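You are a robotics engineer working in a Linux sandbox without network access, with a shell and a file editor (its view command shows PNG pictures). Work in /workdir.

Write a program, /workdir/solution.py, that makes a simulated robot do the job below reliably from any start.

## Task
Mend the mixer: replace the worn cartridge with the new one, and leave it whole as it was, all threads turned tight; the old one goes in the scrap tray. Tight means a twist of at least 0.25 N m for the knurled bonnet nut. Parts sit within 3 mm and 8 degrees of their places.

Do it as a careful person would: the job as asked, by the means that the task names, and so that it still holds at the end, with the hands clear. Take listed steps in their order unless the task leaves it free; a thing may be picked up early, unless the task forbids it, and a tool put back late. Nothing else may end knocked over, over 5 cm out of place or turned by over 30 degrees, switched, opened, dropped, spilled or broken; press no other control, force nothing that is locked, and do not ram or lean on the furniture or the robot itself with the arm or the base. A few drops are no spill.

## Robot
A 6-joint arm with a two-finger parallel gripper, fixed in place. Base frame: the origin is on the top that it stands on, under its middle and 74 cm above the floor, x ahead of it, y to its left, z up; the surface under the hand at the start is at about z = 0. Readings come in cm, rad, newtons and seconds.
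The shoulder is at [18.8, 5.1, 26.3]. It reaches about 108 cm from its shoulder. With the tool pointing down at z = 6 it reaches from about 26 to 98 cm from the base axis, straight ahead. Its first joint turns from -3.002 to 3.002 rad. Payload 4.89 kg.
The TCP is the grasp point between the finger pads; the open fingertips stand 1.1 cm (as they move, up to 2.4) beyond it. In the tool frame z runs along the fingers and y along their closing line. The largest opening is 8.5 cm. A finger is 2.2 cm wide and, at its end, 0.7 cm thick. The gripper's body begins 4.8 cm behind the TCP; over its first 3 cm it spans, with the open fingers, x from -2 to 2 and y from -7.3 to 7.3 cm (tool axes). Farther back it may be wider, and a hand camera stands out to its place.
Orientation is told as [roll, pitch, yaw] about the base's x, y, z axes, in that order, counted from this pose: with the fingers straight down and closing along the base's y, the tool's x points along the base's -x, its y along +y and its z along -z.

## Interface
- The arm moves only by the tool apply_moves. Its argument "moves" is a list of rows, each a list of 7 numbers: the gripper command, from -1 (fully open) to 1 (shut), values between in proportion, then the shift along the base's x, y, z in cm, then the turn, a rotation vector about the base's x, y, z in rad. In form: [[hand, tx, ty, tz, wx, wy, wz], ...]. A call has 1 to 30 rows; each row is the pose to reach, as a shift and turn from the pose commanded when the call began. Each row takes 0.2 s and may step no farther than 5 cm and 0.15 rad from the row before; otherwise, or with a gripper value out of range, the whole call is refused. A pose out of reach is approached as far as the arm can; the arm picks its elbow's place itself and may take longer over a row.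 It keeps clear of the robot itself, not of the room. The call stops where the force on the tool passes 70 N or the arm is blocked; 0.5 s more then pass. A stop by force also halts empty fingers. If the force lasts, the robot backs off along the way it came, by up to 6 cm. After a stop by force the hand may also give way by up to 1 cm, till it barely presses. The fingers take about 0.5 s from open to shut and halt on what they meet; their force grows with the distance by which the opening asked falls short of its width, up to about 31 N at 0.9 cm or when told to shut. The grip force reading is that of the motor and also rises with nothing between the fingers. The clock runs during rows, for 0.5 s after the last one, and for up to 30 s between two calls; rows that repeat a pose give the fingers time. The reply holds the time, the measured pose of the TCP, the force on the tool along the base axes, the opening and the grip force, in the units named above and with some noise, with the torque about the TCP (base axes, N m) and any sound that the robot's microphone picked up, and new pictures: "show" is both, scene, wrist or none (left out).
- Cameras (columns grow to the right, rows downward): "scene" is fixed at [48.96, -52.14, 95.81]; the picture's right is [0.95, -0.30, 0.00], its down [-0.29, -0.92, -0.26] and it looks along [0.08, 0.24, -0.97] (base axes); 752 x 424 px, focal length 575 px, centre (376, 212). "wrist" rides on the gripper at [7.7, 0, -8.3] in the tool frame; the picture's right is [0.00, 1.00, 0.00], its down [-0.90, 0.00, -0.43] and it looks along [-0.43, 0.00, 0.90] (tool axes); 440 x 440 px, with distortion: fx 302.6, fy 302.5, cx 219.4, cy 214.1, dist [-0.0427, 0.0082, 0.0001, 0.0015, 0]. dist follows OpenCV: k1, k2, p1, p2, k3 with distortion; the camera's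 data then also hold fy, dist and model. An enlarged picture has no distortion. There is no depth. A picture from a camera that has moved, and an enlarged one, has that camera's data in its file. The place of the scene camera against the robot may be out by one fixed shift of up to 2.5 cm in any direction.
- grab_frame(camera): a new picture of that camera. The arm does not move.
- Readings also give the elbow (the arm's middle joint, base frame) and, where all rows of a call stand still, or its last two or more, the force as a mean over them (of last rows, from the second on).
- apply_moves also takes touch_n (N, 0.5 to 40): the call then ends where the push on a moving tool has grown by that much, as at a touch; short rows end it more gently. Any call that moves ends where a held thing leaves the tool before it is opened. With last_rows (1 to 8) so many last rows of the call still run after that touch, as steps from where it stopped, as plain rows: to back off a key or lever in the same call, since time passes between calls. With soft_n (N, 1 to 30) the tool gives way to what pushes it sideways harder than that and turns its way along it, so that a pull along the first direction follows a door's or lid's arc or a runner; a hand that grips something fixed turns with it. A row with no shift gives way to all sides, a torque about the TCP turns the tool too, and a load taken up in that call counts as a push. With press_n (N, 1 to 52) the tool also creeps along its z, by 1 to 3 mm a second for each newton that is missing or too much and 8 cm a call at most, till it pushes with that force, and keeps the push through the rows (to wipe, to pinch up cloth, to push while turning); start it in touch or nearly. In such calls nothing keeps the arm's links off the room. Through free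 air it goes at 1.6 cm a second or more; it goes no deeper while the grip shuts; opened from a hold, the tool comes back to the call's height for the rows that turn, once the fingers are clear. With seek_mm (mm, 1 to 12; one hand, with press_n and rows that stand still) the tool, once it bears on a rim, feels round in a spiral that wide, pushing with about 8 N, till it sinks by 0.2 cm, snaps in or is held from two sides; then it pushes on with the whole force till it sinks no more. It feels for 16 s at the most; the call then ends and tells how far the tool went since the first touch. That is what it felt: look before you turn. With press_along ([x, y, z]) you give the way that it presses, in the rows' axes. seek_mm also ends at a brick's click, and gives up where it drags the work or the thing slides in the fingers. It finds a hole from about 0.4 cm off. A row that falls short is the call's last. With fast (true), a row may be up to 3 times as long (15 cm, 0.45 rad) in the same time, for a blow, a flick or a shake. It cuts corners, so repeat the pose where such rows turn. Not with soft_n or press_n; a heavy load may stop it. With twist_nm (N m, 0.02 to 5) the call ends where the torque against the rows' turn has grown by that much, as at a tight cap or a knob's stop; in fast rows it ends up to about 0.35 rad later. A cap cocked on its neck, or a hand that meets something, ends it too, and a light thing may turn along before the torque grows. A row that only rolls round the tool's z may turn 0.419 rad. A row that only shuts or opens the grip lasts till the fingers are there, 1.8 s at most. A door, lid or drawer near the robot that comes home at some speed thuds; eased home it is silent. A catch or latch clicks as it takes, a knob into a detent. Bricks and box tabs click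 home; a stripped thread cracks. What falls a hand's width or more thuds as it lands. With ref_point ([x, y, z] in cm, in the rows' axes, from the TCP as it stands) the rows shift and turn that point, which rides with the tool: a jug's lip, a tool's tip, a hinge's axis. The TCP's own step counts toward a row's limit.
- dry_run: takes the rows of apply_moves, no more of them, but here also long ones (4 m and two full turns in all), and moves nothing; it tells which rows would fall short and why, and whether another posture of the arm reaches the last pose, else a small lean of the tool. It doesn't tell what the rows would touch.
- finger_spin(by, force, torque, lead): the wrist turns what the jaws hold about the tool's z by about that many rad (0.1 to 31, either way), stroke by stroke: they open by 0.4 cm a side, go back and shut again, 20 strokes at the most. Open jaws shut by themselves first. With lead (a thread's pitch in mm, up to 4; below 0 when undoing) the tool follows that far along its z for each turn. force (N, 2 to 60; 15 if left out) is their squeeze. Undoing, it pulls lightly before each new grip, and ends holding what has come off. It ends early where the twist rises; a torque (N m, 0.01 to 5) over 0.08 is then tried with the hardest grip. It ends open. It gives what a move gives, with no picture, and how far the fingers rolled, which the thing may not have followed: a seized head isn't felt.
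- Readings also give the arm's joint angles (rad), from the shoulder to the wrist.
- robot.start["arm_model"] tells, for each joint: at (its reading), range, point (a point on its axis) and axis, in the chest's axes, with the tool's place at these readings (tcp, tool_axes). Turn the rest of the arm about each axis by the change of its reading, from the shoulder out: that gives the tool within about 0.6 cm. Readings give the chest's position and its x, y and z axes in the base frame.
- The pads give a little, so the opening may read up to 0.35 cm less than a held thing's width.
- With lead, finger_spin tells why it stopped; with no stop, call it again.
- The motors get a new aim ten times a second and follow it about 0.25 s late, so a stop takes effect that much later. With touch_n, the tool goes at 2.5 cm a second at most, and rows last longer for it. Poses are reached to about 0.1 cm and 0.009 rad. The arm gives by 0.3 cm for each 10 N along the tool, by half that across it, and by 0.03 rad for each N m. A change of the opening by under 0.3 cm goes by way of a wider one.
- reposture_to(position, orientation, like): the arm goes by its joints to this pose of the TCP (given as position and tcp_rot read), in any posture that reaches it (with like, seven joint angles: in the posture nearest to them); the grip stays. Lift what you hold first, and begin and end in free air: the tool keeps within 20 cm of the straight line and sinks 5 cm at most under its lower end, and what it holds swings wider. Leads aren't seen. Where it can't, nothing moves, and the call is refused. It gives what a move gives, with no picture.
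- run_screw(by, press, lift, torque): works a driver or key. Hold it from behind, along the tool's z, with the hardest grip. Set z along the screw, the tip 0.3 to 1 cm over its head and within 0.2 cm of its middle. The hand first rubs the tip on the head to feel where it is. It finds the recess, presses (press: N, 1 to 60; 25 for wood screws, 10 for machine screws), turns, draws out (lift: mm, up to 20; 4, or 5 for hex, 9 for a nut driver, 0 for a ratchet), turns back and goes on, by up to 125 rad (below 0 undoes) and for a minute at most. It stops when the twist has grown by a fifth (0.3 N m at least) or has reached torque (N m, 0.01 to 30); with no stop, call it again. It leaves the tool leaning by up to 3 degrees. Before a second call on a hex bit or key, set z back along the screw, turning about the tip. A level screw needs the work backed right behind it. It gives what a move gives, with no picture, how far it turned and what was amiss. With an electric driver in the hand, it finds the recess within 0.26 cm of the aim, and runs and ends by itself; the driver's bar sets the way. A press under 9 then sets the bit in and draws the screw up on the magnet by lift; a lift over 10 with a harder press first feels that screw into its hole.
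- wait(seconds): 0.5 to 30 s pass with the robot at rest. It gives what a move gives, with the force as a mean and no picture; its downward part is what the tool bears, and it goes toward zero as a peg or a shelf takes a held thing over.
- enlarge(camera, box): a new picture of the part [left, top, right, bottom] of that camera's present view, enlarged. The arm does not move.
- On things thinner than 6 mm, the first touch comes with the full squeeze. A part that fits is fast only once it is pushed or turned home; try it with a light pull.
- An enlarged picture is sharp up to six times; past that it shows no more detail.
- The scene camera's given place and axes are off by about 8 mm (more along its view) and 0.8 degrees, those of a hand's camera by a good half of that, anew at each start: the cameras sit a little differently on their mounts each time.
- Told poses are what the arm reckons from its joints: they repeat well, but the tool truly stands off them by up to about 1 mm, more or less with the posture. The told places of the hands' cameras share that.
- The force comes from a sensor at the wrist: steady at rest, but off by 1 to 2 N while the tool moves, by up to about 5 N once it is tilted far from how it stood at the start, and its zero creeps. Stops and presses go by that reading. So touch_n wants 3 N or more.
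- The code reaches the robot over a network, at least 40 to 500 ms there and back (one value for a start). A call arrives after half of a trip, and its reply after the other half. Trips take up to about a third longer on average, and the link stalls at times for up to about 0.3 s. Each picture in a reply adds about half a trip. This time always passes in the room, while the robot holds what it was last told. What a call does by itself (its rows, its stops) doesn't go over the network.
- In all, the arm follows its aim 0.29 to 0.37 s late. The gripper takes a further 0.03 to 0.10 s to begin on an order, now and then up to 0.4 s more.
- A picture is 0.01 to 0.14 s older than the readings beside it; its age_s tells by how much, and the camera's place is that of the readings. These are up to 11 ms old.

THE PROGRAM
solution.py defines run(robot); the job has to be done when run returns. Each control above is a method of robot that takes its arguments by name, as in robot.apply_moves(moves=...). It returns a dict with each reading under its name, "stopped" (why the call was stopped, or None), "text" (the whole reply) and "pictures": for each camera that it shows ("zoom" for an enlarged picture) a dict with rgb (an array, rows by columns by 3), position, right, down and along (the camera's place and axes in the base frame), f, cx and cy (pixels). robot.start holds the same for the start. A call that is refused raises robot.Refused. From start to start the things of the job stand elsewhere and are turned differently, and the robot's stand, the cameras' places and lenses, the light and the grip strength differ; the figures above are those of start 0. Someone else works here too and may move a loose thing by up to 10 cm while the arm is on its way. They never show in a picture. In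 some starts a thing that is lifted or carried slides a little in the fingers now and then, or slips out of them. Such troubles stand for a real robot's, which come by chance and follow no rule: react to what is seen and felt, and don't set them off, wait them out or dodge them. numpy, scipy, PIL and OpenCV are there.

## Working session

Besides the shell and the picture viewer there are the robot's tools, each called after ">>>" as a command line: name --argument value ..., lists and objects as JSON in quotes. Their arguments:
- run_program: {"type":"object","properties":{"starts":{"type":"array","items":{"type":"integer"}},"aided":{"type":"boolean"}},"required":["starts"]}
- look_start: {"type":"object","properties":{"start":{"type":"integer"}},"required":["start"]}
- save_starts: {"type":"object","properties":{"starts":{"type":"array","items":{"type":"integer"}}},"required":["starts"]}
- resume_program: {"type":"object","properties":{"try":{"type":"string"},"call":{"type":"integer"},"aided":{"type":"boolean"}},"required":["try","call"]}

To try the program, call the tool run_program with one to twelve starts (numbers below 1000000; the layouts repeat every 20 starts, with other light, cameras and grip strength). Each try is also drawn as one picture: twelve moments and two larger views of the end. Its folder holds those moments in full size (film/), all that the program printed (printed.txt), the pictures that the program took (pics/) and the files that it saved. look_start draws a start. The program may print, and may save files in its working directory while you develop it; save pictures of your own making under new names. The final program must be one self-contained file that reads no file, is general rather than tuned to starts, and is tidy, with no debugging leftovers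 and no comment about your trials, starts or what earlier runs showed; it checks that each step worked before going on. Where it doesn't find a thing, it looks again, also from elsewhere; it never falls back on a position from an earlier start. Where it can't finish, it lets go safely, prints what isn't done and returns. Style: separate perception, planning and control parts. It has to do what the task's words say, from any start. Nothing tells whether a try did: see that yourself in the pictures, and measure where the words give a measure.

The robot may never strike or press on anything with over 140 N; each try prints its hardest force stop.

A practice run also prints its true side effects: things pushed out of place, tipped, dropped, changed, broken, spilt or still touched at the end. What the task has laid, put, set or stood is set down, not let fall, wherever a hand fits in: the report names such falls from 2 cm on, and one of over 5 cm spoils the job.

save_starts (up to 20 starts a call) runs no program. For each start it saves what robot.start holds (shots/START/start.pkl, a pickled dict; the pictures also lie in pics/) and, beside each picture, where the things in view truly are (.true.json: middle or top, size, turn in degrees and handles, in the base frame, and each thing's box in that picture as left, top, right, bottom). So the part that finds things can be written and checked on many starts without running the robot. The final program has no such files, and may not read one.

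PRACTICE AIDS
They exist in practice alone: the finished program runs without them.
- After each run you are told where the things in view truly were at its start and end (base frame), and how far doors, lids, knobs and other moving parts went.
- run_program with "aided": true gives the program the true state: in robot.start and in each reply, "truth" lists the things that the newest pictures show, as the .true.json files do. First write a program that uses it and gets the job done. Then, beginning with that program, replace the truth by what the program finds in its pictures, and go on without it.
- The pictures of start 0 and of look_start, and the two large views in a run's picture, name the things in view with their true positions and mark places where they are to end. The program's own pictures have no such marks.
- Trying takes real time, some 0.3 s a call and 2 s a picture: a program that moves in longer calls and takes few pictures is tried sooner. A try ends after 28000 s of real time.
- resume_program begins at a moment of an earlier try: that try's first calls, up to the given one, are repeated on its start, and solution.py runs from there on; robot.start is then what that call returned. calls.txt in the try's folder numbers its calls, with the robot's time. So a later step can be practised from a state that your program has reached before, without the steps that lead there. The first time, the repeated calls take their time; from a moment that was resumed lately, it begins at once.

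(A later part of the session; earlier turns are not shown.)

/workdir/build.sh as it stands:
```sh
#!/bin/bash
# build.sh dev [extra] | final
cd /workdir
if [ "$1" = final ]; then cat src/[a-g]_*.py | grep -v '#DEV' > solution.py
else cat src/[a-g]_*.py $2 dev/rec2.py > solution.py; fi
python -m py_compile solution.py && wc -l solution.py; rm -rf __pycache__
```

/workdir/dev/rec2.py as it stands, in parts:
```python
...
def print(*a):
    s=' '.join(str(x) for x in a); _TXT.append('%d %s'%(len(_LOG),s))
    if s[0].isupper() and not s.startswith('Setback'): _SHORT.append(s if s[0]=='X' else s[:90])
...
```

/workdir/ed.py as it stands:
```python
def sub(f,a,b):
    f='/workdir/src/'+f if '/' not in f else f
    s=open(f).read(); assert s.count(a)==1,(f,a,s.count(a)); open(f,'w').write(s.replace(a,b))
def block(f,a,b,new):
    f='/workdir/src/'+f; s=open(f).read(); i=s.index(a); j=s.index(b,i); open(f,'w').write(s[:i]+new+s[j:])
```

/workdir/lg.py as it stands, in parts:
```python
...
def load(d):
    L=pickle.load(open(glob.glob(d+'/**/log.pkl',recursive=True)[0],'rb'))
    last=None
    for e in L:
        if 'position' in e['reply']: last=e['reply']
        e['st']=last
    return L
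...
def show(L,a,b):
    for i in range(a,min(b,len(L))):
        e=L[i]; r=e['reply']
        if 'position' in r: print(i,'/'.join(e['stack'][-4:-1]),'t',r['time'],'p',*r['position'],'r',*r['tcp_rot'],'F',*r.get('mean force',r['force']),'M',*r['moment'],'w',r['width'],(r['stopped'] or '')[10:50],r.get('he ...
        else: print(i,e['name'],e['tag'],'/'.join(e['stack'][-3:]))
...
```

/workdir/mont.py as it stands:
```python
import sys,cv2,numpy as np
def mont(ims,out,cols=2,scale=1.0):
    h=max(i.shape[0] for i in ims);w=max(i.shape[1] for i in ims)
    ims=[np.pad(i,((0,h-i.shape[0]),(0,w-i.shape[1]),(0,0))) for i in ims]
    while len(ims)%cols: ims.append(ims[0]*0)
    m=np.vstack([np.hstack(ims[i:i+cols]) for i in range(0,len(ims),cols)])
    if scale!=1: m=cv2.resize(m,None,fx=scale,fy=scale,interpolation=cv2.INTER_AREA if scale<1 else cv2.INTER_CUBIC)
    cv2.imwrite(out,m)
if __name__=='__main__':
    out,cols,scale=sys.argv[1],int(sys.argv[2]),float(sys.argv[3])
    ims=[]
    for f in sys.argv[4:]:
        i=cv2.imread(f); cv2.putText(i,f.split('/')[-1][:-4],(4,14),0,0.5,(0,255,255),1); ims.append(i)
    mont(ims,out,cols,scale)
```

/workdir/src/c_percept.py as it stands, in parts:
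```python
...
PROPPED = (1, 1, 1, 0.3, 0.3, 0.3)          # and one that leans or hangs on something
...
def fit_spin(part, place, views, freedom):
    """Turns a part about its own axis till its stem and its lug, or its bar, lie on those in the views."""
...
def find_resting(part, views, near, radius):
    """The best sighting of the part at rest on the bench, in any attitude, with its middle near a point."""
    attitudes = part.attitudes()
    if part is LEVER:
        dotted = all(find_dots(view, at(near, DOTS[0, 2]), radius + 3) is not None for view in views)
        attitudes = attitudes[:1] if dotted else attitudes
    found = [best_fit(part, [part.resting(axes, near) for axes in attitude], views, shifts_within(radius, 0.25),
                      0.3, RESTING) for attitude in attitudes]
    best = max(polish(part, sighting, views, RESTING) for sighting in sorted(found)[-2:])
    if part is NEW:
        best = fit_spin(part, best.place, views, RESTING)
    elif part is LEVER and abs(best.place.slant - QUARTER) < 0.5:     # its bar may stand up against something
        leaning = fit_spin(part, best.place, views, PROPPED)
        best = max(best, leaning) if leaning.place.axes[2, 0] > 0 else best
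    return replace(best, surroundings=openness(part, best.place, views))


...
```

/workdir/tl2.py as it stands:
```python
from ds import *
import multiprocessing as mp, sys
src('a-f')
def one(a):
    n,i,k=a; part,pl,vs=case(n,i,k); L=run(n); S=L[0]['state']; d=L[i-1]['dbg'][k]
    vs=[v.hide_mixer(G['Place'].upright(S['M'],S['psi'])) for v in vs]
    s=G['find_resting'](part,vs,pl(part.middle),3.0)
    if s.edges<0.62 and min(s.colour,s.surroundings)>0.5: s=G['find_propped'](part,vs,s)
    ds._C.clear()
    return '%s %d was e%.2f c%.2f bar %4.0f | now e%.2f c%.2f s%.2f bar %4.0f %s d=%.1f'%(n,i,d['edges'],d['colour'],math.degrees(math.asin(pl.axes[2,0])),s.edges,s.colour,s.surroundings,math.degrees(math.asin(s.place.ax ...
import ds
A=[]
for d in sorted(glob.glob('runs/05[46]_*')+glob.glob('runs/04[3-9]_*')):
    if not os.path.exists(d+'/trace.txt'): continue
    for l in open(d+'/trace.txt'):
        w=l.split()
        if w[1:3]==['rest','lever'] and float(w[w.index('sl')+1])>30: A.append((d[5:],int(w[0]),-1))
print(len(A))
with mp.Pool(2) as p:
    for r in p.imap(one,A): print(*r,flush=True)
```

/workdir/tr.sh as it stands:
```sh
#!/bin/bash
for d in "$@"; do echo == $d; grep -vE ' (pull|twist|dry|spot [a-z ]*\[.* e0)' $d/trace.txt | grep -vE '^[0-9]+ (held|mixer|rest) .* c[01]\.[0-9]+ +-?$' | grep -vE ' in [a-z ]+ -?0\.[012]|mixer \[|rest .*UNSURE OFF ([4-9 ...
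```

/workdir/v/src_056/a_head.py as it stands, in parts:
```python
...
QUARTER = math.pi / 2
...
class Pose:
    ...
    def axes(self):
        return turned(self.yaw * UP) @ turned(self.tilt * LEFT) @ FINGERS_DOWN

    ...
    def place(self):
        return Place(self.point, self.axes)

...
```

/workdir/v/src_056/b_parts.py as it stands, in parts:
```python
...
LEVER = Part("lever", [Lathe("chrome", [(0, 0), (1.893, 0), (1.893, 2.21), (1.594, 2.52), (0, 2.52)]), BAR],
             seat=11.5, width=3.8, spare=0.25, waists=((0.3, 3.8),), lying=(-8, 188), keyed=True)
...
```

View /workdir/runs/058_start409/film.png

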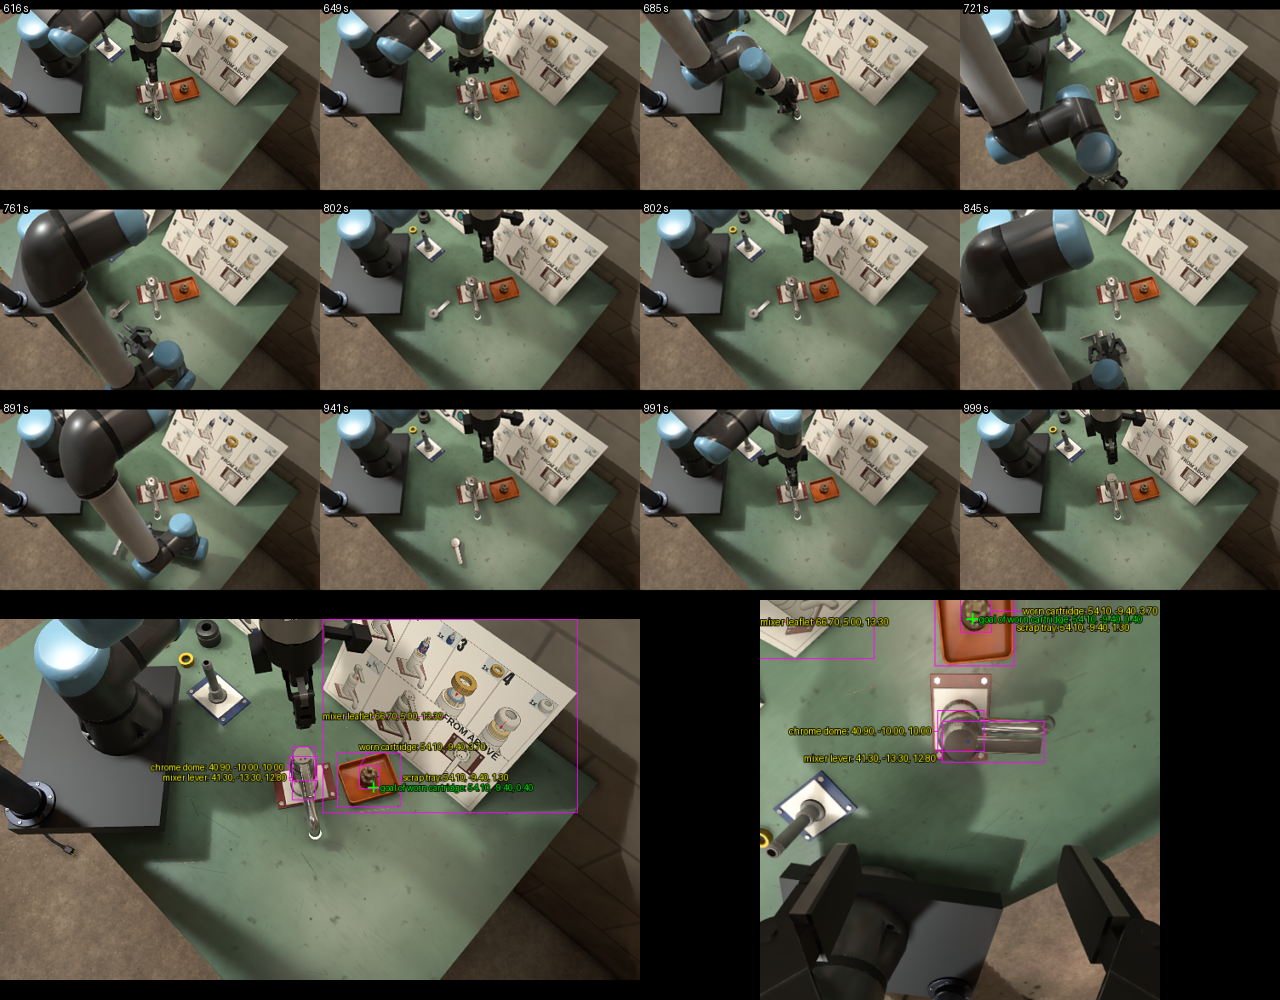

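```bash
cd /workdir && python - <<'EOF'
from ed import *
sub('c_percept.py','''    elif part is LEVER and abs(best.place.slant - QUARTER) < 0.5:     # its bar may stand up against something
        leaning = fit_spin(part, best.place, views, PROPPED)
        best = max(best, leaning) if leaning.place.axes[2, 0] > 0 else best
''','''    elif part is LEVER and (abs(best.place.slant - QUARTER) < 0.5 or not best.sure):
        spun = fit_spin(part, best.place, views, PROPPED)       # its bar may also stand up against something
        best = max(best, spun) if spun.place.axes[2, 0] > -0.1 else best
''')
EOF
sed -i "s#glob.glob('runs/05\[46\]_\*')+glob.glob('runs/04\[3-9\]_\*')#glob.glob('runs/05[68]_*')#; s#and float(w\[w.index('sl')+1\])>30#and (float(w[w.index('sl')+1])>30 or 'UNSURE' in w)#" tl2.py; timeout 570 python tl2.py; ./build.sh dev
```

```text
19
056_start409 337 was e0.36 c0.97 bar   -8 | now e0.39 c0.95 s0.55 bar    1  d=0.5 [ 42.5 -13.2   1. ]
056_start409 352 was e0.48 c0.50 bar   -7 | now e0.56 c0.90 s0.99 bar   73 SURE d=4.1 [ 40.1 -19.1   4.9]
056_start409 358 was e0.41 c0.86 bar   -9 | now e0.38 c0.87 s0.69 bar   -8  d=0.1 [ 42.  -13.1   1.5]
056_start409 364 was e0.20 c0.98 bar   -9 | now e0.39 c0.86 s0.79 bar    1  d=0.6 [ 40.3 -13.2   1.4]
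056_start409 406 was e0.25 c0.85 bar   -7 | now e0.35 c0.83 s0.14 bar    1  d=4.4 [19.1 13.7  1.4]
056_start409 413 was e0.36 c0.99 bar   -0 | now e0.37 c0.99 s0.36 bar   -1  d=0.1 [50.5 10.2  1.3]
056_start409 420 was e0.29 c0.99 bar   -8 | now e0.31 c0.93 s0.53 bar    1  d=0.5 [41.4 22.5  1.2]
056_start410 47 was e0.26 c0.01 bar   -1 | now e0.05 c0.01 s1.00 bar   -4  d=6.0 [ 31.4 -22.2   1.2]
056_start410 63 was e0.64 c0.91 bar    1 | now e0.64 c0.91 s0.72 bar    1 SURE d=0.1 [42.3  2.6  1.4]
056_start410 93 was e0.63 c0.98 bar   -8 | now e0.63 c0.98 s0.84 bar   -8 SURE d=0.0 [48.6  1.1  1.3]
056_start411 349 was e0.40 c0.86 bar   -8 | now e0.39 c0.86 s0.71 bar   -8  d=0.0 [ 52.9 -30.4   1.4]
056_start411 363 was e0.64 c0.93 bar   -8 | now e0.64 c0.93 s0.96 bar   -8 SURE d=0.0 [ 33.1 -22.9   1.4]
056_start411 390 was e0.52 c0.50 bar   -0 | now e0.75 c0.92 s0.95 bar   -0 SURE d=3.7 [ 33.9 -36.1   1.2]
058_start409 32 was e0.53 c0.87 bar   69 | now e0.53 c0.87 s0.94 bar   69 SURE d=0.0 [ 40.3 -19.1   4.7]
058_start409 66 was e0.63 c0.99 bar   -8 | now e0.62 c0.99 s0.77 bar   -8 SURE d=0.0 [ 39.8 -41.9   1.5]
058_start409 90 was e0.34 c0.50 bar    0 | now e0.70 c0.99 s0.78 bar   -2 SURE d=3.9 [ 27.8 -17.2   1. ]
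058_start409 104 was e0.70 c0.99 bar   -1 | now e0.70 c0.99 s0.95 bar   -1 SURE d=0.0 [ 27.9 -17.3   1.2]
058_start409 128 was e0.68 c0.98 bar   -8 | now e0.68 c0.98 s0.97 bar   -7 SURE d=0.0 [ 33.7 -28.7   1.4]
058_start409 157 was e0.46 c0.53 bar   -0 | now e0.76 c0.95 s1.00 bar   -0 SURE d=4.5 [ 35.3 -34.3   1.1]
2099 solution.py
```

>>> run_program --starts '[416,417,418,419,420,421,422,423,424,425,426,427]'

```text
start 416: the program ran to its end; ended at 633 s after 335 calls; force stops 0; side effects: none; picture: runs/059_start416/film.png
truly, at the start (base frame, cm): new cartridge middle [61.8, -30.0, 3.3], turned -61.0 degrees; chrome dome middle [51.5, -20.6, 10.0], turned 10.0 degrees; mixer lever middle [52.0, -23.8, 12.8], turned 10.0 degrees; scrap tray top [73.0, -35.1, 0.4], turned -45.0 degrees
truly, at the end (base frame, cm): chrome dome middle [51.5, -20.6, 10.0], turned 10.0 degrees; mixer lever middle [52.0, -23.9, 12.8], turned 10.0 degrees; worn cartridge middle [72.9, -35.1, 3.7], turned 32.0 degrees; scrap tray top [73.0, -35.1, 0.4], turned -45.0 degrees; mixer leaflet middle [73.6, -4.9, 13.3], turned -57.0 degrees; scrap tray middle [73.0, -35.1, 1.3], turned -45.0 degrees
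The mixer is mended. cpu 48

start 417: the program ran to its end; ended at 612 s after 352 calls; force stops 0; side effects: none; picture: runs/059_start417/film.png
truly, at the start (base frame, cm): new cartridge middle [51.6, -17.0, 3.3], turned -147.0 degrees; chrome dome middle [40.9, -24.2, 10.0], turned 10.0 degrees; mixer lever middle [41.4, -27.4, 12.8], turned 10.0 degrees; scrap tray top [59.9, -31.9, 0.4], turned 90.0 degrees; scrap tray middle [59.9, -31.9, 1.3], turned 90.0 degrees
truly, at the end (base frame, cm): chrome dome middle [40.9, -24.2, 10.0], turned 10.0 degrees; mixer lever middle [41.4, -27.4, 12.8], turned 9.0 degrees; worn cartridge middle [59.9, -31.7, 3.7], turned 10.0 degrees; scrap tray top [59.9, -31.9, 0.4], turned 90.0 degrees; scrap tray middle [59.9, -31.9, 1.3], turned 90.0 degrees; mixer leaflet middle [65.9, -6.1, 13.3], turned -42.0 degrees
The mixer is mended. cpu 44

start 418: the program ran to its end; ended at 846 s after 469 calls; force stops 0; side effects: none; picture: runs/059_start418/film.png
truly, at the start (base frame, cm): new cartridge middle [69.4, -14.5, 3.3], turned -162.0 degrees; chrome dome middle [55.0, -17.1, 10.0], turned 10.0 degrees; mixer lever middle [55.6, -20.3, 12.8], turned 10.0 degrees; scrap tray top [76.6, -31.6, 0.4], turned -45.0 degrees
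truly, at the end (base frame, cm): chrome dome middle [55.0, -17.1, 10.0], turned 10.0 degrees; mixer lever middle [55.5, -20.3, 12.8], turned 8.0 degrees; worn cartridge middle [76.5, -31.6, 3.7], turned 10.0 degrees; scrap tray top [76.6, -31.6, 0.4], turned -45.0 degrees; mixer leaflet middle [86.3, -6.5, 13.3], turned -43.0 degrees; scrap tray middle [76.6, -31.6, 1.3], turned -45.0 degrees
The mixer is mended. cpu 179

start 419: the program ran to its end; ended at 561 s after 333 calls; force stops 0; side effects: none; picture: runs/059_start419/film.png
truly, at the start (base frame, cm): new cartridge middle [55.5, -38.7, 3.3], turned -4.0 degrees; chrome dome middle [40.9, -24.2, 10.0], turned 10.0 degrees; mixer lever middle [41.4, -27.4, 12.8], turned 10.0 degrees; scrap tray top [63.9, -32.5, 0.4], turned -59.0 degrees; mixer leaflet middle [72.7, -15.5, 13.3], turned -41.0 degrees
truly, at the end (base frame, cm): chrome dome middle [40.9, -24.2, 10.0], turned 10.0 degrees; mixer lever middle [41.4, -27.4, 12.8], turned 9.0 degrees; worn cartridge middle [63.8, -32.4, 3.7], turned 160.0 degrees; scrap tray top [63.9, -32.5, 0.4], turned -59.0 degrees; scrap tray middle [63.9, -32.5, 1.3], turned -59.0 degrees; mixer leaflet middle [72.7, -15.5, 13.3], turned -41.0 degrees
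The mixer is mended. cpu 40

start 420: the program ran to its end; ended at 542 s after 323 calls; force stops 0; side effects: none; picture: runs/059_start420/film.png
truly, at the start (base frame, cm): new cartridge middle [48.1, -21.9, 3.3], turned -80.0 degrees; chrome dome middle [55.0, -31.3, 10.0], turned 10.0 degrees; mixer lever middle [55.6, -34.5, 12.8], turned 10.0 degrees; scrap tray top [75.0, -40.5, 0.4], turned 24.0 degrees
truly, at the end (base frame, cm): chrome dome middle [55.0, -31.3, 10.0], turned 9.0 degrees; mixer lever middle [55.5, -34.5, 12.8], turned 9.0 degrees; worn cartridge middle [75.1, -40.5, 3.7], turned 10.0 degrees; mixer leaflet middle [77.5, -11.5, 13.3], turned -46.0 degrees; scrap tray middle [75.0, -40.5, 1.3], turned 24.0 degrees
The mixer is mended. cpu 44

start 421: the program ran to its end; ended at 661 s after 338 calls; force stops 0; side effects: none; picture: runs/059_start421/film.png
truly, at the start (base frame, cm): new cartridge middle [23.0, -72.1, 3.3], turned 137.0 degrees; chrome dome middle [26.8, -51.0, 10.0], turned -35.0 degrees; mixer lever middle [24.9, -53.7, 12.8], turned -35.0 degrees; scrap tray top [31.8, -76.5, 0.4], turned -90.0 degrees; scrap tray middle [31.8, -76.5, 1.3], turned -90.0 degrees
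truly, at the end (base frame, cm): chrome dome middle [26.8, -51.0, 10.0], turned -35.0 degrees; mixer lever middle [25.0, -53.7, 12.7], turned -35.0 degrees; worn cartridge middle [31.8, -76.5, 3.7], turned -5.0 degrees; scrap tray top [31.8, -76.5, 0.4], turned -90.0 degrees; mixer leaflet middle [53.5, -60.5, 13.3], turned -104.0 degrees; scrap tray middle [31.8, -76.5, 1.3], turned -90.0 degrees
The mixer is mended. cpu 37

start 422: the program ran to its end; ended at 609 s after 366 calls; force stops 0; side effects: none; picture: runs/059_start422/film.png
truly, at the start (base frame, cm): new cartridge middle [53.1, -23.6, 3.3], turned -84.0 degrees; chrome dome middle [44.4, -13.6, 10.0], turned 10.0 degrees; mixer lever middle [45.0, -16.8, 12.8], turned 10.0 degrees; scrap tray top [67.8, -23.3, 0.4], turned 139.0 degrees; mixer leaflet middle [66.0, 4.9, 13.3], turned -39.0 degrees
truly, at the end (base frame, cm): chrome dome middle [44.4, -13.6, 10.0], turned 10.0 degrees; mixer lever middle [45.0, -16.8, 12.8], turned 10.0 degrees; worn cartridge middle [68.0, -23.4, 3.7], turned 10.0 degrees; scrap tray top [67.8, -23.3, 0.4], turned 139.0 degrees; mixer leaflet middle [66.0, 4.9, 13.3], turned -39.0 degrees; scrap tray middle [67.8, -23.3, 1.3], turned 139.0 degrees
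The mixer is mended. cpu 51

start 423: the program ran to its end; ended at 614 s after 333 calls; force stops 0; side effects: none; picture: runs/059_start423/film.png
truly, at the start (base frame, cm): new cartridge middle [10.0, -31.3, 3.3], turned -26.0 degrees; chrome dome middle [26.8, -36.0, 10.0], turned -35.0 degrees; mixer lever middle [24.9, -38.7, 12.8], turned -35.0 degrees; scrap tray top [38.4, -39.4, 0.4], turned 81.0 degrees
truly, at the end (base frame, cm): chrome dome middle [26.8, -36.0, 10.0], turned -36.0 degrees; mixer lever middle [24.9, -38.6, 12.8], turned -36.0 degrees; worn cartridge middle [38.4, -39.5, 3.7], turned 55.0 degrees; scrap tray middle [38.4, -39.4, 1.3], turned 81.0 degrees; mixer leaflet middle [57.0, -50.6, 13.3], turned -89.0 degrees
The mixer is mended. cpu 36

start 424: the program ran to its end; ended at 819 s after 440 calls; force stops 0; side effects: none; picture: runs/059_start424/film.png
truly, at the start (base frame, cm): new cartridge middle [54.8, -22.8, 3.3], turned -162.0 degrees; chrome dome middle [44.4, -27.7, 10.0], turned 10.0 degrees; mixer lever middle [45.0, -30.9, 12.8], turned 10.0 degrees; scrap tray top [59.8, -36.9, 0.4], turned 153.0 degrees
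truly, at the end (base frame, cm): chrome dome middle [44.4, -27.7, 10.0], turned 9.0 degrees; mixer lever middle [44.9, -30.9, 12.8], turned 9.0 degrees; worn cartridge middle [60.0, -36.9, 3.7], turned 20.0 degrees; scrap tray top [59.8, -36.9, 0.4], turned 153.0 degrees; scrap tray middle [59.8, -36.9, 1.3], turned 153.0 degrees; mixer leaflet middle [67.6, -9.6, 13.3], turned -49.0 degrees
The mixer is mended. cpu 73

start 425: the program ran to its end; ended at 664 s after 384 calls; force stops 0; side effects: none; picture: runs/059_start425/film.png
truly, at the start (base frame, cm): new cartridge middle [59.0, -19.5, 3.3], turned 88.0 degrees; chrome dome middle [47.9, -10.0, 10.0], turned 10.0 degrees; mixer lever middle [48.5, -13.2, 12.8], turned 10.0 degrees; scrap tray top [69.5, -24.5, 0.4], turned -45.0 degrees
truly, at the end (base frame, cm): chrome dome middle [47.9, -10.0, 10.0], turned 10.0 degrees; mixer lever middle [48.5, -13.2, 12.8], turned 10.0 degrees; worn cartridge middle [69.5, -24.6, 3.7], turned -110.0 degrees; scrap tray top [69.5, -24.5, 0.4], turned -45.0 degrees; mixer leaflet middle [79.3, -3.9, 13.3], turned -60.0 degrees; scrap tray middle [69.5, -24.5, 1.3], turned -45.0 degrees
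The mixer is mended. cpu 59

start 426: the program ran to its end; ended at 573 s after 330 calls; force stops 0; side effects: none; picture: runs/059_start426/film.png
truly, at the start (base frame, cm): new cartridge middle [57.8, -32.7, 3.3], turned -174.0 degrees; chrome dome middle [47.9, -24.2, 10.0], turned 10.0 degrees; mixer lever middle [48.5, -27.4, 12.8], turned 10.0 degrees; scrap tray top [69.5, -38.7, 0.4], turned -45.0 degrees; mixer leaflet middle [67.8, -8.0, 13.3], turned -47.0 degrees; scrap tray middle [69.5, -38.7, 1.3], turned -45.0 degrees
truly, at the end (base frame, cm): chrome dome middle [47.9, -24.2, 10.0], turned 10.0 degrees; mixer lever middle [48.5, -27.4, 12.8], turned 10.0 degrees; worn cartridge middle [69.5, -38.7, 3.7], turned 10.0 degrees; scrap tray top [69.5, -38.7, 0.4], turned -45.0 degrees; mixer leaflet middle [67.8, -8.0, 13.3], turned -47.0 degrees; scrap tray middle [69.5, -38.7, 1.3], turned -45.0 degrees
The mixer is mended. cpu 38

start 427: the program ran to its end; ended at 623 s after 353 calls; force stops 0; side effects: none; picture: runs/059_start427/film.png
truly, at the start (base frame, cm): new cartridge middle [63.5, -15.8, 3.3], turned -74.0 degrees; chrome dome middle [55.0, -24.2, 10.0], turned 10.0 degrees; mixer lever middle [55.6, -27.4, 12.8], turned 10.0 degrees; scrap tray top [69.1, -30.8, 0.4], turned 4.0 degrees
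truly, at the end (base frame, cm): chrome dome middle [55.0, -24.2, 10.0], turned 10.0 degrees; mixer lever middle [55.6, -27.4, 12.8], turned 10.0 degrees; worn cartridge middle [69.0, -30.6, 3.7], turned 10.0 degrees; scrap tray top [69.1, -30.8, 0.4], turned 4.0 degrees; scrap tray middle [69.1, -30.8, 1.3], turned 4.0 degrees; mixer leaflet middle [80.3, -7.6, 13.3], turned -41.0 degrees
The mixer is mended. cpu 55
```

```bash
cd /workdir && ./build.sh final; cp -r src v/src_059; ./tr.sh runs/059_* | grep -v " in \|mended"; cat > fmax.py <<'EOF'
from lg import *
import sys
for d in sys.argv[1:]:
    L=load(d); F=[(np.linalg.norm(e['reply']['force']),i,'/'.join(s for s in e['stack'] if s not in('run','bring','g','_send','glide','try_move'))) for i,e in enumerate(L) if 'force' in e['reply']]
    tw=[float(l.split()[2]) for l in open(d+'/trace.txt') if ' twist ' in l]
    heard=sorted({str(e['reply'].get('heard'))[:30] for e in L if e['reply'].get('heard')})
    print(d[-3:],[(round(f),i,s[-28:]) for f,i,s in sorted(F)[-2:]],'twist',tw[-4:],heard)
EOF
python fmax.py runs/059_* runs/056_*
```

```text
2042 solution.py
== runs/059_start416
== runs/059_start417
207 nut: it slipped .
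== runs/059_start418
37 lever: it slipped .
43 mixer lever [ 54.68 -17.26 11.84] yaw 48.7 sl 80.8 e0.33 c0.89 UNSURE -
49 rest lever [ 53.14 -19.09 1.86] yaw 8.4 sl 86.7 e0.41 c0.88 UNSURE -
64 righting 90 [ 65.1 -20.9 3.4] [326. 10. 10.] 3.8
91 righting 91 [ 42.2 -21.4 3.4] [326. 0. 70.] 3.8
203 held nut [ 0. -0.03 2.42] yaw 159.0 sl 0.2 e0.95 c0.36 UNSURE -
253 new cartridge: it slipped .
313 nut: it slipped .
319 rest nut [ 51.67 -27.16 2.26] yaw -88.3 sl 87.8 e0.09 c0.26 UNSURE -
== runs/059_start419
== runs/059_start420
== runs/059_start421
115 held nut [-0. -0.01 2.34] yaw 111.7 sl 0.1 e0.88 c0.27 UNSURE -
== runs/059_start422
322 lever: the fingers shut to 2.4 cm and not to 3.8 cm.
334 lever: the fingers met something on their way down.
== runs/059_start423
== runs/059_start424
61 dome: it slipped .
233 nut: it slipped .
249 nut: the fingers shut to 3.2 cm and not to 4.6 cm.
256 rest nut [ 40.53 -17.57 2.27] yaw 149.5 sl 90.9 e0.19 c0.42 UNSURE -
374 dome: it slipped .
== runs/059_start425
34 lever: it slipped .
41 righting 66 [ 49.1 -15.6 10.2] [-77. 70. 10.] 1.6
55 spot refused [47.8 2.8 3.3]
62 held lever [4.74 0.08 2.32] yaw -78.6 sl 30.4 e0.28 c0.87 UNSURE -
== runs/059_start426
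== runs/059_start427
163 new cartridge: the fingers shut to 0.0 cm and not to 0.9 cm.
170 rest new c [ 63.29 -17.22 1.79] yaw 119.1 sl 90.3 e0.05 c0.16 UNSURE -
416 [(9, 78, 'fetch/take_off/unscrew'), (12, 88, 'fetch/take_off/unscrew')] twist [0.17, 0.06, 0.48, 0.66] ['pop', 'snap']
417 [(11, 91, 'fetch/take_off/unscrew'), (14, 81, 'fetch/take_off/unscrew')] twist [0.34, 0.63, 0.39, 0.49] ['pop', 'snap']
418 [(10, 183, 'fetch/take_off/unscrew'), (11, 163, 'fetch/take_off/unscrew')] twist [0.44, 0.28, 0.43, 0.43] ['pop', 'snap', 'thud']
419 [(12, 94, 'fetch/take_off/unscrew'), (12, 74, 'fetch/take_off/unscrew')] twist [-0.17, 0.39, 0.38, 0.41] ['pop', 'snap']
420 [(11, 86, 'fetch/take_off/unscrew'), (12, 76, 'fetch/take_off/unscrew')] twist [0.14, 0.15, 0.24, 0.39] ['pop', 'snap']
421 [(12, 75, 'fetch/take_off/unscrew'), (12, 85, 'fetch/take_off/unscrew')] twist [0.4, 0.14, 0.29, 0.52] ['pop', 'snap']
422 [(12, 87, 'fetch/take_off/unscrew'), (15, 77, 'fetch/take_off/unscrew')] twist [0.53, 0.4, 0.56, 0.62] ['pop', 'snap']
423 [(11, 81, 'fetch/take_off/unscrew'), (12, 91, 'fetch/take_off/unscrew')] twist [0.62, 0.59, 0.67, 0.48] ['pop', 'snap']
424 [(10, 114, 'fetch/take_off/unscrew'), (13, 104, 'fetch/take_off/unscrew')] twist [0.15, 0.08, 0.22, 0.5] ['pop', 'snap']
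425 [(12, 128, 'fetch/take_off/unscrew'), (12, 138, 'fetch/take_off/unscrew')] twist [0.54, 0.61, 0.57, 0.52] ['pop', 'snap']
426 [(8, 93, 'fetch/take_off/unscrew'), (11, 73, 'fetch/take_off/unscrew')] twist [0.65, 0.7, 0.62, 0.59] ['pop', 'snap']
427 [(11, 86, 'fetch/take_off/unscrew'), (11, 96, 'fetch/take_off/unscrew')] twist [0.57, 0.2, 0.66, 0.38] ['pop', 'snap']
404 [(11, 95, 'fetch/take_off/unscrew'), (11, 75, 'fetch/take_off/unscrew')] twist [0.51, 0.56, 0.11, 0.65] ['pop', 'snap']
405 [(11, 94, 'fetch/take_off/unscrew'), (11, 84, 'fetch/take_off/unscrew')] twist [0.47, 0.24, 0.24, 0.44] ['pop', 'snap']
406 [(9, 93, 'fetch/take_off/unscrew'), (12, 83, 'fetch/take_off/unscrew')] twist [0.35, 0.49, 0.3, 0.37] ['pop', 'snap']
407 [(9, 94, 'fetch/take_off/unscrew'), (12, 84, 'fetch/take_off/unscrew')] twist [0.46, 0.48, 0.5, 0.45] ['pop', 'snap']
408 [(10, 91, 'fetch/take_off/unscrew'), (13, 81, 'fetch/take_off/unscrew')] twist [0.88, 0.58, 0.45, 0.66] ['pop', 'snap', 'thud']
409 [(10, 93, 'fetch/take_off/unscrew'), (11, 73, 'fetch/take_off/unscrew')] twist [0.57, 0.12, 0.68, 0.5] ['pop', 'snap', 'thud']
410 [(9, 176, 'fetch/take_off/unscrew'), (12, 186, 'fetch/take_off/unscrew')] twist [0.37, 0.6, 0.36, 0.49] ['pop', 'snap']
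411 [(12, 93, 'fetch/take_off/unscrew'), (13, 73, 'fetch/take_off/unscrew')] twist [0.56, 0.64, 0.5, 0.43] ['pop', 'snap', 'thud']
412 [(11, 86, 'fetch/take_off/unscrew'), (11, 96, 'fetch/take_off/unscrew')] twist [0.34, 0.48, 0.44, 0.45] ['pop', 'snap']
413 [(57, 172, 'fetch/park/set_down/move'), (58, 176, 'park/travel/move/_straighten')] twist [0.27, 0.25, 0.62, 0.44] ['pop', 'snap', 'thud']
414 [(11, 76, 'fetch/take_off/unscrew'), (12, 86, 'fetch/take_off/unscrew')] twist [0.46, 0.37, 0.48, 0.36] ['pop', 'snap']
415 [(11, 86, 'fetch/take_off/unscrew'), (11, 76, 'fetch/take_off/unscrew')] twist [-0.1, 0.37, 0.44, 0.52] ['pop', 'snap']
```

```bash
cd /workdir && python - <<'EOF'
from lg import *
for d in sorted(glob.glob('runs/059_*')):
    L=load(d)
    free=[e['reply']['moment'][2] for e in L if '_stroke' in e['stack'] and 'screw_on' in e['stack']]
    tw=[float(l.split()[2]) for l in open(d+'/trace.txt') if ' twist ' in l]
    print(d[-3:],'strokes',free,'| check',tw)
L=load('runs/059_start420'); i=[k for k,e in enumerate(L) if 'screw_on' in e['stack']]
show(L,i[-1]-24,i[-1]+2); print(L[i[-1]]['reply']['text'])
EOF
```

```text
416 strokes [0.0, 0.04, 0.02, 0.04, 0.01, -0.04, 0.02, -0.51] | check [0.23, 0.53, 0.46, 0.23, 0.13, 0.17, 0.06, 0.48, 0.66]
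417 strokes [0.06, 0.05, 0.05, 0.05, 0.04, 0.03, -0.45] | check [0.35, 0.24, 0.23, 0.03, 0.37, 0.34, 0.63, 0.39, 0.49]
418 strokes [0.06, 0.05, 0.05, 0.06, 0.04, -0.01, -0.62] | check [0.24, 0.11, 0.06, 0.15, 0.58, 0.44, 0.28, 0.43, 0.43]
419 strokes [0.04, 0.03, 0.04, 0.04, 0.04, -0.01, -0.56] | check [0.4, 0.3, 0.26, 0.11, -0.2, -0.17, 0.39, 0.38, 0.41]
420 strokes [0.06, 0.03, 0.03, -0.04, 0.02, -0.05, -0.41] | check [0.24, 0.62, 0.49, 0.33, 0.41, 0.19, 0.17, 0.14, 0.15, 0.24, 0.39]
421 strokes [-0.02, 0.01, -0.05, 0.04, -0.01, -0.06, 0.01, -0.41] | check [0.32, 0.27, 0.6, 0.35, 0.4, 0.14, 0.29, 0.52]
422 strokes [0.05, 0.05, 0.05, 0.05, -0.01, -0.02, -0.18] | check [-0.11, 0.1, 0.2, 0.16, 0.22, 0.08, 0.23, 0.35, 0.53, 0.4, 0.56, 0.62]
423 strokes [0.07, 0.06, 0.05, 0.0, -0.01, 0.06, -0.57] | check [0.14, 0.3, 0.08, -0.04, 0.28, 0.62, 0.59, 0.67, 0.48]
424 strokes [0.07, 0.04, 0.05, 0.05, -0.03, 0.02, -0.52] | check [0.3, 0.28, 0.23, 0.04, 0.0, 0.09, 0.5, 0.36, 0.25, 0.36, 0.22, 0.23, 0.16, 0.15, 0.08, 0.22, 0.5]
425 strokes [0.03, 0.03, 0.04, 0.0, -0.04, 0.03, -0.48] | check [0.27, 0.16, 0.13, 0.04, 0.13, 0.54, 0.61, 0.57, 0.52]
426 strokes [0.03, 0.01, 0.04, 0.04, -0.05, -0.06, -0.51] | check [0.65, 0.7, 0.62, 0.59]
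427 strokes [0.04, 0.05, 0.05, 0.04, 0.01, -0.03, -0.49] | check [0.4, 0.57, 0.2, 0.66, 0.38]
223 screw_on/_regrip/fingers t 389.1 p 55.02 -31.26 11.28 r -0.002 -0.003 2.63 F -0.84 0.14 1.85 M -0.03 -0.08 0.0 w 6.04  
224 screw_on/_regrip/glide t 390.0 p 55.01 -31.25 11.37 r -0.001 -0.003 2.632 F -0.7 -0.6 1.1 M 0.09 -0.11 -0.02 w 6.04  
225 _regrip/roll/glide t 392.2 p 54.98 -31.22 11.33 r 0.0 -0.002 -0.801 F -0.3 0.5 1.3 M -0.06 -0.06 -0.01 w 6.04  
226 _regrip/roll/glide t 394.6 p 55.01 -31.25 11.4 r 0.002 -0.004 2.057 F -0.5 -0.2 1.3 M 0.02 -0.07 -0.01 w 6.04  
227 _regrip/squeeze/fingers t 395.9 p 55.01 -31.25 11.39 r 0.002 -0.003 2.056 F -0.91 -0.31 1.38 M 0.06 -0.14 -0.01 w 4.64  
228 _regrip/squeeze/fingers t 397.0 p 55.01 -31.25 11.4 r 0.002 -0.003 2.056 F -0.72 -0.25 1.44 M 0.15 -0.1 -0.01 w 4.6  
229 screw_on/_stroke/glide t 402.7 p 54.99 -31.23 11.32 r 0.002 -0.004 -0.921 F -1.7 0.2 4.6 M 0.16 -0.2 -0.05 w 4.6  
230 screw_on/_stroke/glide t 407.7 p 55.05 -31.25 11.27 r 0.0 -0.003 2.92 F 0.7 0.1 2.2 M 0.1 0.01 -0.41 w 4.6  row 22: the torque grew by the amount a 
231 screw_on/_regrip/fingers t 409.2 p 55.05 -31.25 11.27 r 0.0 -0.003 2.939 F -0.7 -0.2 0.8 M 0.03 -0.09 0.0 w 6.08  
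232 screw_on/_regrip/glide t 410.1 p 54.92 -31.24 11.25 r 0.0 -0.003 2.939 F -0.8 -0.3 0.7 M 0.05 -0.12 -0.01 w 6.08  
233 _regrip/roll/glide t 412.4 p 54.92 -31.23 11.23 r 0.004 -0.004 -0.455 F -0.2 -0.1 1.3 M 0.02 -0.03 -0.01 w 6.08  
234 _regrip/roll/glide t 414.5 p 54.92 -31.22 11.25 r -0.002 -0.002 2.074 F 0.0 0.6 1.4 M -0.08 0.0 -0.01 w 6.08  
235 _regrip/squeeze/fingers t 415.6 p 54.97 -31.19 11.27 r -0.003 -0.002 2.072 F 1.47 1.09 1.34 M -0.02 -0.08 0.01 w 4.64  
236 _regrip/squeeze/fingers t 417.2 p 54.96 -31.18 11.26 r -0.002 0.0 2.075 F 0.38 3.24 2.15 M 0.09 -0.2 0.1 w 4.64  
237 screw_on/_holds_twist/glide t 418.5 p 54.96 -31.19 11.26 r -0.002 -0.002 2.044 F -0.25 2.91 1.52 M 0.23 -0.37 0.23 w 4.64  
238 screw_on/_holds_twist/glide t 419.8 p 54.98 -31.22 11.25 r -0.004 -0.004 2.007 F -0.24 2.67 2.05 M -0.09 0.01 0.61 w 4.67  
239 screw_on/_holds_twist/glide t 421.1 p 54.98 -31.21 11.25 r -0.002 0.005 1.963 F -0.37 0.24 1.12 M -0.06 0.02 0.48 w 4.67  
240 screw_on/_holds_twist/glide t 422.4 p 54.98 -31.2 11.24 r -0.001 0.003 1.92 F -0.28 0.02 1.06 M 0.04 0.1 0.32 w 4.67  
241 screw_on/_holds_twist/glide t 423.7 p 54.97 -31.19 11.24 r -0.002 0.003 1.885 F -0.27 -0.23 0.73 M -0.01 0.15 0.4 w 4.67  
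242 screw_on/_holds_twist/glide t 425.0 p 54.97 -31.19 11.23 r -0.002 0.004 1.836 F -0.74 -0.35 0.6 M 0.05 -0.03 0.18 w 4.67  
243 screw_on/_holds_twist/glide t 426.3 p 54.99 -31.27 11.26 r -0.003 0.002 1.796 F -0.46 1.19 1.42 M 0.07 -0.46 0.16 w 4.67  
244 screw_on/_holds_twist/glide t 427.6 p 54.98 -31.24 11.26 r -0.005 0.002 1.754 F 2.56 2.1 1.09 M 0.02 -0.33 0.13 w 4.64  
245 screw_on/_holds_twist/glide t 428.9 p 54.98 -31.22 11.25 r -0.002 0.0 1.709 F 2.56 0.84 1.19 M -0.12 0.14 0.14 w 4.64  
246 screw_on/_holds_twist/glide t 430.2 p 55.0 -31.2 11.24 r -0.003 -0.002 1.681 F -0.19 0.32 1.98 M 0.11 -0.47 0.23 w 4.6  
247 screw_on/_holds_twist/glide t 431.5 p 55.0 -31.28 11.24 r -0.003 -0.003 1.646 F -0.76 2.13 1.57 M 0.11 0.29 0.38 w 4.64  
248 fit/release/fingers t 432.6 p 54.91 -31.26 11.24 r -0.003 -0.003 1.627 F -0.19 1.12 1.45 M -0.05 -0.04 -0.02 w 6.48  
time: 431.5
position: [55.0, -31.28, 11.24]
tcp_rot: [-0.003, -0.003, 1.646]
force: [-1.5, 3.3, 3.2]
mean force: [-0.76, 2.13, 1.57]
moment: [0.11, 0.29, 0.38]
width: 4.64
finger_force: 29.1
joint angles: [-0.803, 0.482, 0.0, 1.904, 2.384, 1.566, -2.447]
elbow: [20.19, -13.69, 64.0]
joints allow a turn about the tool's z of: [5.411, -0.524]
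chest position: [0.0, 0.01, 26.29]
chest axes: [[1.0, 0.0, 0.0], [0.0, 1.0, 0.0], [0.0, 0.0, 1.0]]
```

```bash
cd /workdir && ./build.sh dev; df -h . | tail -1
```

```text
2099 solution.py
/dev/vda        252G   11G   71G  14% /
```

>>> run_program --starts '[428,429,430,431,432,433,434,435,436,437,438,439]'

```text
start 428: the program ran to its end; ended at 550 s after 330 calls; force stops 0; side effects: none; picture: runs/060_start428/film.png
truly, at the start (base frame, cm): new cartridge middle [39.3, 4.2, 3.3], turned -74.0 degrees; chrome dome middle [40.9, -10.0, 10.0], turned 10.0 degrees; mixer lever middle [41.4, -13.2, 12.8], turned 10.0 degrees; scrap tray top [62.4, -24.5, 0.4], turned -45.0 degrees; mixer leaflet middle [67.3, 3.5, 13.3], turned -50.0 degrees; scrap tray middle [62.4, -24.5, 1.3], turned -45.0 degrees
truly, at the end (base frame, cm): chrome dome middle [40.9, -10.0, 10.0], turned 10.0 degrees; mixer lever middle [41.4, -13.2, 12.8], turned 10.0 degrees; worn cartridge middle [62.6, -24.8, 3.7], turned 10.0 degrees; scrap tray top [62.4, -24.5, 0.4], turned -45.0 degrees; mixer leaflet middle [67.3, 3.5, 13.3], turned -50.0 degrees; scrap tray middle [62.4, -24.5, 1.3], turned -45.0 degrees
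The mixer is mended. cpu 48

start 429: the program ran to its end; ended at 599 s after 337 calls; force stops 0; side effects: none; picture: runs/060_start429/film.png
truly, at the start (base frame, cm): new cartridge middle [49.7, -26.5, 3.3], turned 30.0 degrees; chrome dome middle [40.9, -10.0, 10.0], turned 10.0 degrees; mixer lever middle [41.4, -13.2, 12.8], turned 10.0 degrees; scrap tray top [54.1, -9.4, 0.4], turned -164.0 degrees; scrap tray middle [54.1, -9.4, 1.3], turned -164.0 degrees; mixer leaflet middle [66.7, 5.0, 13.3], turned -46.0 degrees
truly, at the end (base frame, cm): chrome dome middle [40.9, -10.0, 10.0], turned 11.0 degrees; mixer lever middle [41.4, -13.2, 12.8], turned 10.0 degrees; worn cartridge middle [54.2, -9.3, 3.7], turned 100.0 degrees; scrap tray top [54.1, -9.4, 0.4], turned -164.0 degrees; scrap tray middle [54.1, -9.4, 1.3], turned -164.0 degrees; mixer leaflet middle [66.7, 5.0, 13.3], turned -46.0 degrees
The mixer is mended. cpu 41

start 430: the program ran to its end; ended at 615 s after 341 calls; force stops 0; side effects: none; picture: runs/060_start430/film.png
truly, at the start (base frame, cm): new cartridge middle [61.8, -34.1, 3.3], turned -119.0 degrees; chrome dome middle [55.0, -17.1, 10.0], turned 10.0 degrees; mixer lever middle [55.6, -20.3, 12.8], turned 10.0 degrees; scrap tray top [72.4, -27.2, 0.4], turned -113.0 degrees
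truly, at the end (base frame, cm): chrome dome middle [55.0, -17.1, 10.0], turned 10.0 degrees; mixer lever middle [55.5, -20.3, 12.7], turned 8.0 degrees; worn cartridge middle [72.6, -27.2, 3.7], turned 10.0 degrees; scrap tray top [72.4, -27.2, 0.4], turned -113.0 degrees; mixer leaflet middle [81.6, -5.5, 13.3], turned -34.0 degrees; scrap tray middle [72.4, -27.2, 1.3], turned -113.0 degrees
The mixer is mended. cpu 50

start 431: the program ran to its end; ended at 662 s after 338 calls; force stops 0; side effects: none; picture: runs/060_start431/film.png
truly, at the start (base frame, cm): new cartridge middle [62.4, -36.1, 3.3], turned -23.0 degrees; chrome dome middle [51.5, -27.7, 10.0], turned 10.0 degrees; mixer lever middle [52.0, -30.9, 12.8], turned 10.0 degrees; scrap tray top [73.0, -42.2, 0.4], turned -45.0 degrees
truly, at the end (base frame, cm): chrome dome middle [51.5, -27.7, 10.0], turned 10.0 degrees; mixer lever middle [52.0, -30.9, 12.8], turned 10.0 degrees; worn cartridge middle [73.0, -42.3, 3.7], turned 40.0 degrees; scrap tray top [73.0, -42.2, 0.4], turned -45.0 degrees; mixer leaflet middle [72.3, -17.8, 13.3], turned -45.0 degrees; scrap tray middle [73.0, -42.2, 1.3], turned -45.0 degrees
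The mixer is mended. cpu 55

start 432: the program ran to its end; ended at 595 s after 347 calls; force stops 0; side effects: none; picture: runs/060_start432/film.png
truly, at the start (base frame, cm): new cartridge middle [59.5, -32.3, 3.3], turned -131.0 degrees; chrome dome middle [47.9, -24.2, 10.0], turned 10.0 degrees; mixer lever middle [48.5, -27.4, 12.8], turned 10.0 degrees; scrap tray top [69.5, -38.7, 0.4], turned -45.0 degrees
truly, at the end (base frame, cm): chrome dome middle [47.9, -24.2, 10.0], turned 10.0 degrees; mixer lever middle [48.5, -27.4, 12.8], turned 10.0 degrees; worn cartridge middle [69.5, -38.7, 3.7], turned 10.0 degrees; scrap tray top [69.5, -38.7, 0.4], turned -45.0 degrees; mixer leaflet middle [77.4, -16.5, 13.3], turned -45.0 degrees; scrap tray middle [69.5, -38.7, 1.3], turned -45.0 degrees
The mixer is mended. cpu 49

start 433: the program ran to its end; ended at 701 s after 360 calls; force stops 0; side effects: none; picture: runs/060_start433/film.png
truly, at the start (base frame, cm): new cartridge middle [55.7, -8.9, 3.3], turned -35.0 degrees; chrome dome middle [40.9, -10.0, 10.0], turned 10.0 degrees; mixer lever middle [41.4, -13.2, 12.8], turned 10.0 degrees; scrap tray top [62.4, -24.5, 0.4], turned -45.0 degrees; scrap tray middle [62.4, -24.5, 1.3], turned -45.0 degrees
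truly, at the end (base frame, cm): chrome dome middle [40.9, -10.0, 10.0], turned 10.0 degrees; mixer lever middle [41.4, -13.2, 12.8], turned 10.0 degrees; worn cartridge middle [62.4, -24.6, 3.7], turned 10.0 degrees; scrap tray top [62.4, -24.5, 0.4], turned -45.0 degrees; mixer leaflet middle [65.7, 5.9, 13.3], turned -45.0 degrees; scrap tray middle [62.4, -24.5, 1.3], turned -45.0 degrees
The mixer is mended. cpu 76

start 434: the program ran to its end; ended at 573 s after 331 calls; force stops 0; side effects: none; picture: runs/060_start434/film.png
truly, at the start (base frame, cm): new cartridge middle [64.0, -31.5, 3.3], turned 55.0 degrees; chrome dome middle [47.9, -31.3, 10.0], turned 10.0 degrees; mixer lever middle [48.5, -34.5, 12.8], turned 10.0 degrees; scrap tray top [53.3, -43.1, 0.4], turned -5.0 degrees
truly, at the end (base frame, cm): chrome dome middle [47.9, -31.3, 10.0], turned 10.0 degrees; mixer lever middle [48.4, -34.5, 12.8], turned 9.0 degrees; worn cartridge middle [54.6, -43.7, 3.7], turned 40.0 degrees; scrap tray top [53.3, -43.1, 0.4], turned -5.0 degrees; scrap tray middle [53.3, -43.1, 1.3], turned -5.0 degrees; mixer leaflet middle [77.8, -19.4, 13.3], turned -49.0 degrees
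The mixer is mended. cpu 40

start 435: the program ran to its end; ended at 599 s after 362 calls; force stops 0; side effects: none; picture: runs/060_start435/film.png
truly, at the start (base frame, cm): new cartridge middle [51.4, -30.2, 3.3], turned -30.0 degrees; chrome dome middle [40.9, -24.2, 10.0], turned 10.0 degrees; mixer lever middle [41.4, -27.4, 12.8], turned 10.0 degrees; scrap tray top [62.4, -38.7, 0.4], turned -45.0 degrees; mixer leaflet middle [68.2, -17.7, 13.3], turned -51.0 degrees; fill valve leaflet middle [30.2, 25.9, 13.3], turned -45.0 degrees
truly, at the end (base frame, cm): chrome dome middle [40.9, -24.2, 10.0], turned 12.0 degrees; mixer lever middle [41.4, -27.4, 12.8], turned 10.0 degrees; worn cartridge middle [62.4, -38.7, 3.7], turned 152.0 degrees; scrap tray top [62.4, -38.7, 0.4], turned -45.0 degrees; mixer leaflet middle [68.2, -17.7, 13.3], turned -51.0 degrees; scrap tray middle [62.4, -38.7, 1.3], turned -45.0 degrees
The mixer is mended. cpu 54

start 436: the program ran to its end; ended at 689 s after 402 calls; force stops 0; side effects: none; picture: runs/060_start436/film.png
truly, at the start (base frame, cm): new cartridge middle [61.8, -30.0, 3.3], turned -61.0 degrees; chrome dome middle [51.5, -20.7, 10.0], turned 10.0 degrees; mixer lever middle [52.0, -23.9, 12.8], turned 10.0 degrees; scrap tray top [73.0, -35.2, 0.4], turned -45.0 degrees; mixer leaflet middle [73.6, -4.9, 13.3], turned -57.0 degrees; scrap tray middle [73.0, -35.2, 1.3], turned -45.0 degrees
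truly, at the end (base frame, cm): chrome dome middle [51.5, -20.7, 10.0], turned 4.0 degrees; mixer lever middle [52.0, -23.9, 12.8], turned 10.0 degrees; worn cartridge middle [73.1, -35.2, 3.7], turned 21.0 degrees; scrap tray top [73.0, -35.2, 0.4], turned -45.0 degrees; mixer leaflet middle [73.6, -4.9, 13.3], turned -57.0 degrees; scrap tray middle [73.0, -35.2, 1.3], turned -45.0 degrees
The mixer is mended. cpu 93

start 437: the program ran to its end; ended at 558 s after 356 calls; force stops 0; side effects: none; picture: runs/060_start437/film.png
truly, at the start (base frame, cm): new cartridge middle [51.6, -17.0, 3.3], turned -147.0 degrees; chrome dome middle [40.9, -24.2, 10.0], turned 10.0 degrees; mixer lever middle [41.4, -27.4, 12.8], turned 10.0 degrees; scrap tray top [59.9, -31.9, 0.4], turned 90.0 degrees; scrap tray middle [59.9, -31.9, 1.3], turned 90.0 degrees
truly, at the end (base frame, cm): chrome dome middle [40.9, -24.2, 10.0], turned 11.0 degrees; mixer lever middle [41.4, -27.4, 12.8], turned 10.0 degrees; worn cartridge middle [59.9, -31.7, 3.7], turned 5.0 degrees; scrap tray top [59.9, -31.9, 0.4], turned 90.0 degrees; scrap tray middle [59.9, -31.9, 1.3], turned 90.0 degrees; mixer leaflet middle [65.9, -6.1, 13.3], turned -42.0 degrees
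The mixer is mended. cpu 48

start 438: the program ran to its end; ended at 605 s after 363 calls; force stops 0; side effects: none; picture: runs/060_start438/film.png
truly, at the start (base frame, cm): new cartridge middle [69.4, -14.5, 3.3], turned -162.0 degrees; chrome dome middle [55.0, -17.1, 10.0], turned 10.0 degrees; mixer lever middle [55.6, -20.3, 12.8], turned 10.0 degrees; scrap tray top [76.6, -31.6, 0.4], turned -45.0 degrees; fill valve leaflet middle [44.3, 33.0, 13.3], turned -45.0 degrees; black float middle [33.1, 21.1, 2.2], turned -45.0 degrees; yellow lock ring middle [28.1, 14.7, 0.7], turned -45.0 degrees
truly, at the end (base frame, cm): chrome dome middle [55.0, -17.1, 10.0], turned 10.0 degrees; mixer lever middle [55.6, -20.3, 12.8], turned 10.0 degrees; worn cartridge middle [76.6, -31.6, 3.7], turned 10.0 degrees; scrap tray top [76.6, -31.6, 0.4], turned -45.0 degrees; mixer leaflet middle [86.3, -6.5, 13.3], turned -43.0 degrees; scrap tray middle [76.6, -31.6, 1.3], turned -45.0 degrees
The mixer is mended. cpu 70

start 439: the program ran to its end; ended at 562 s after 336 calls; force stops 0; side effects: none; picture: runs/060_start439/film.png
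truly, at the start (base frame, cm): new cartridge middle [55.5, -38.7, 3.3], turned -4.0 degrees; chrome dome middle [40.9, -24.2, 10.0], turned 10.0 degrees; mixer lever middle [41.4, -27.4, 12.8], turned 10.0 degrees; scrap tray top [63.9, -32.5, 0.4], turned -59.0 degrees; mixer leaflet middle [72.7, -15.5, 13.3], turned -41.0 degrees; scrap tray middle [63.9, -32.5, 1.3], turned -59.0 degrees
truly, at the end (base frame, cm): chrome dome middle [40.9, -24.2, 10.0], turned 10.0 degrees; mixer lever middle [41.4, -27.4, 12.7], turned 9.0 degrees; worn cartridge middle [63.9, -32.4, 3.7], turned 160.0 degrees; scrap tray top [63.9, -32.5, 0.4], turned -59.0 degrees; scrap tray middle [63.9, -32.5, 1.3], turned -59.0 degrees; mixer leaflet middle [72.7, -15.5, 13.3], turned -41.0 degrees
The mixer is mended. cpu 48
```

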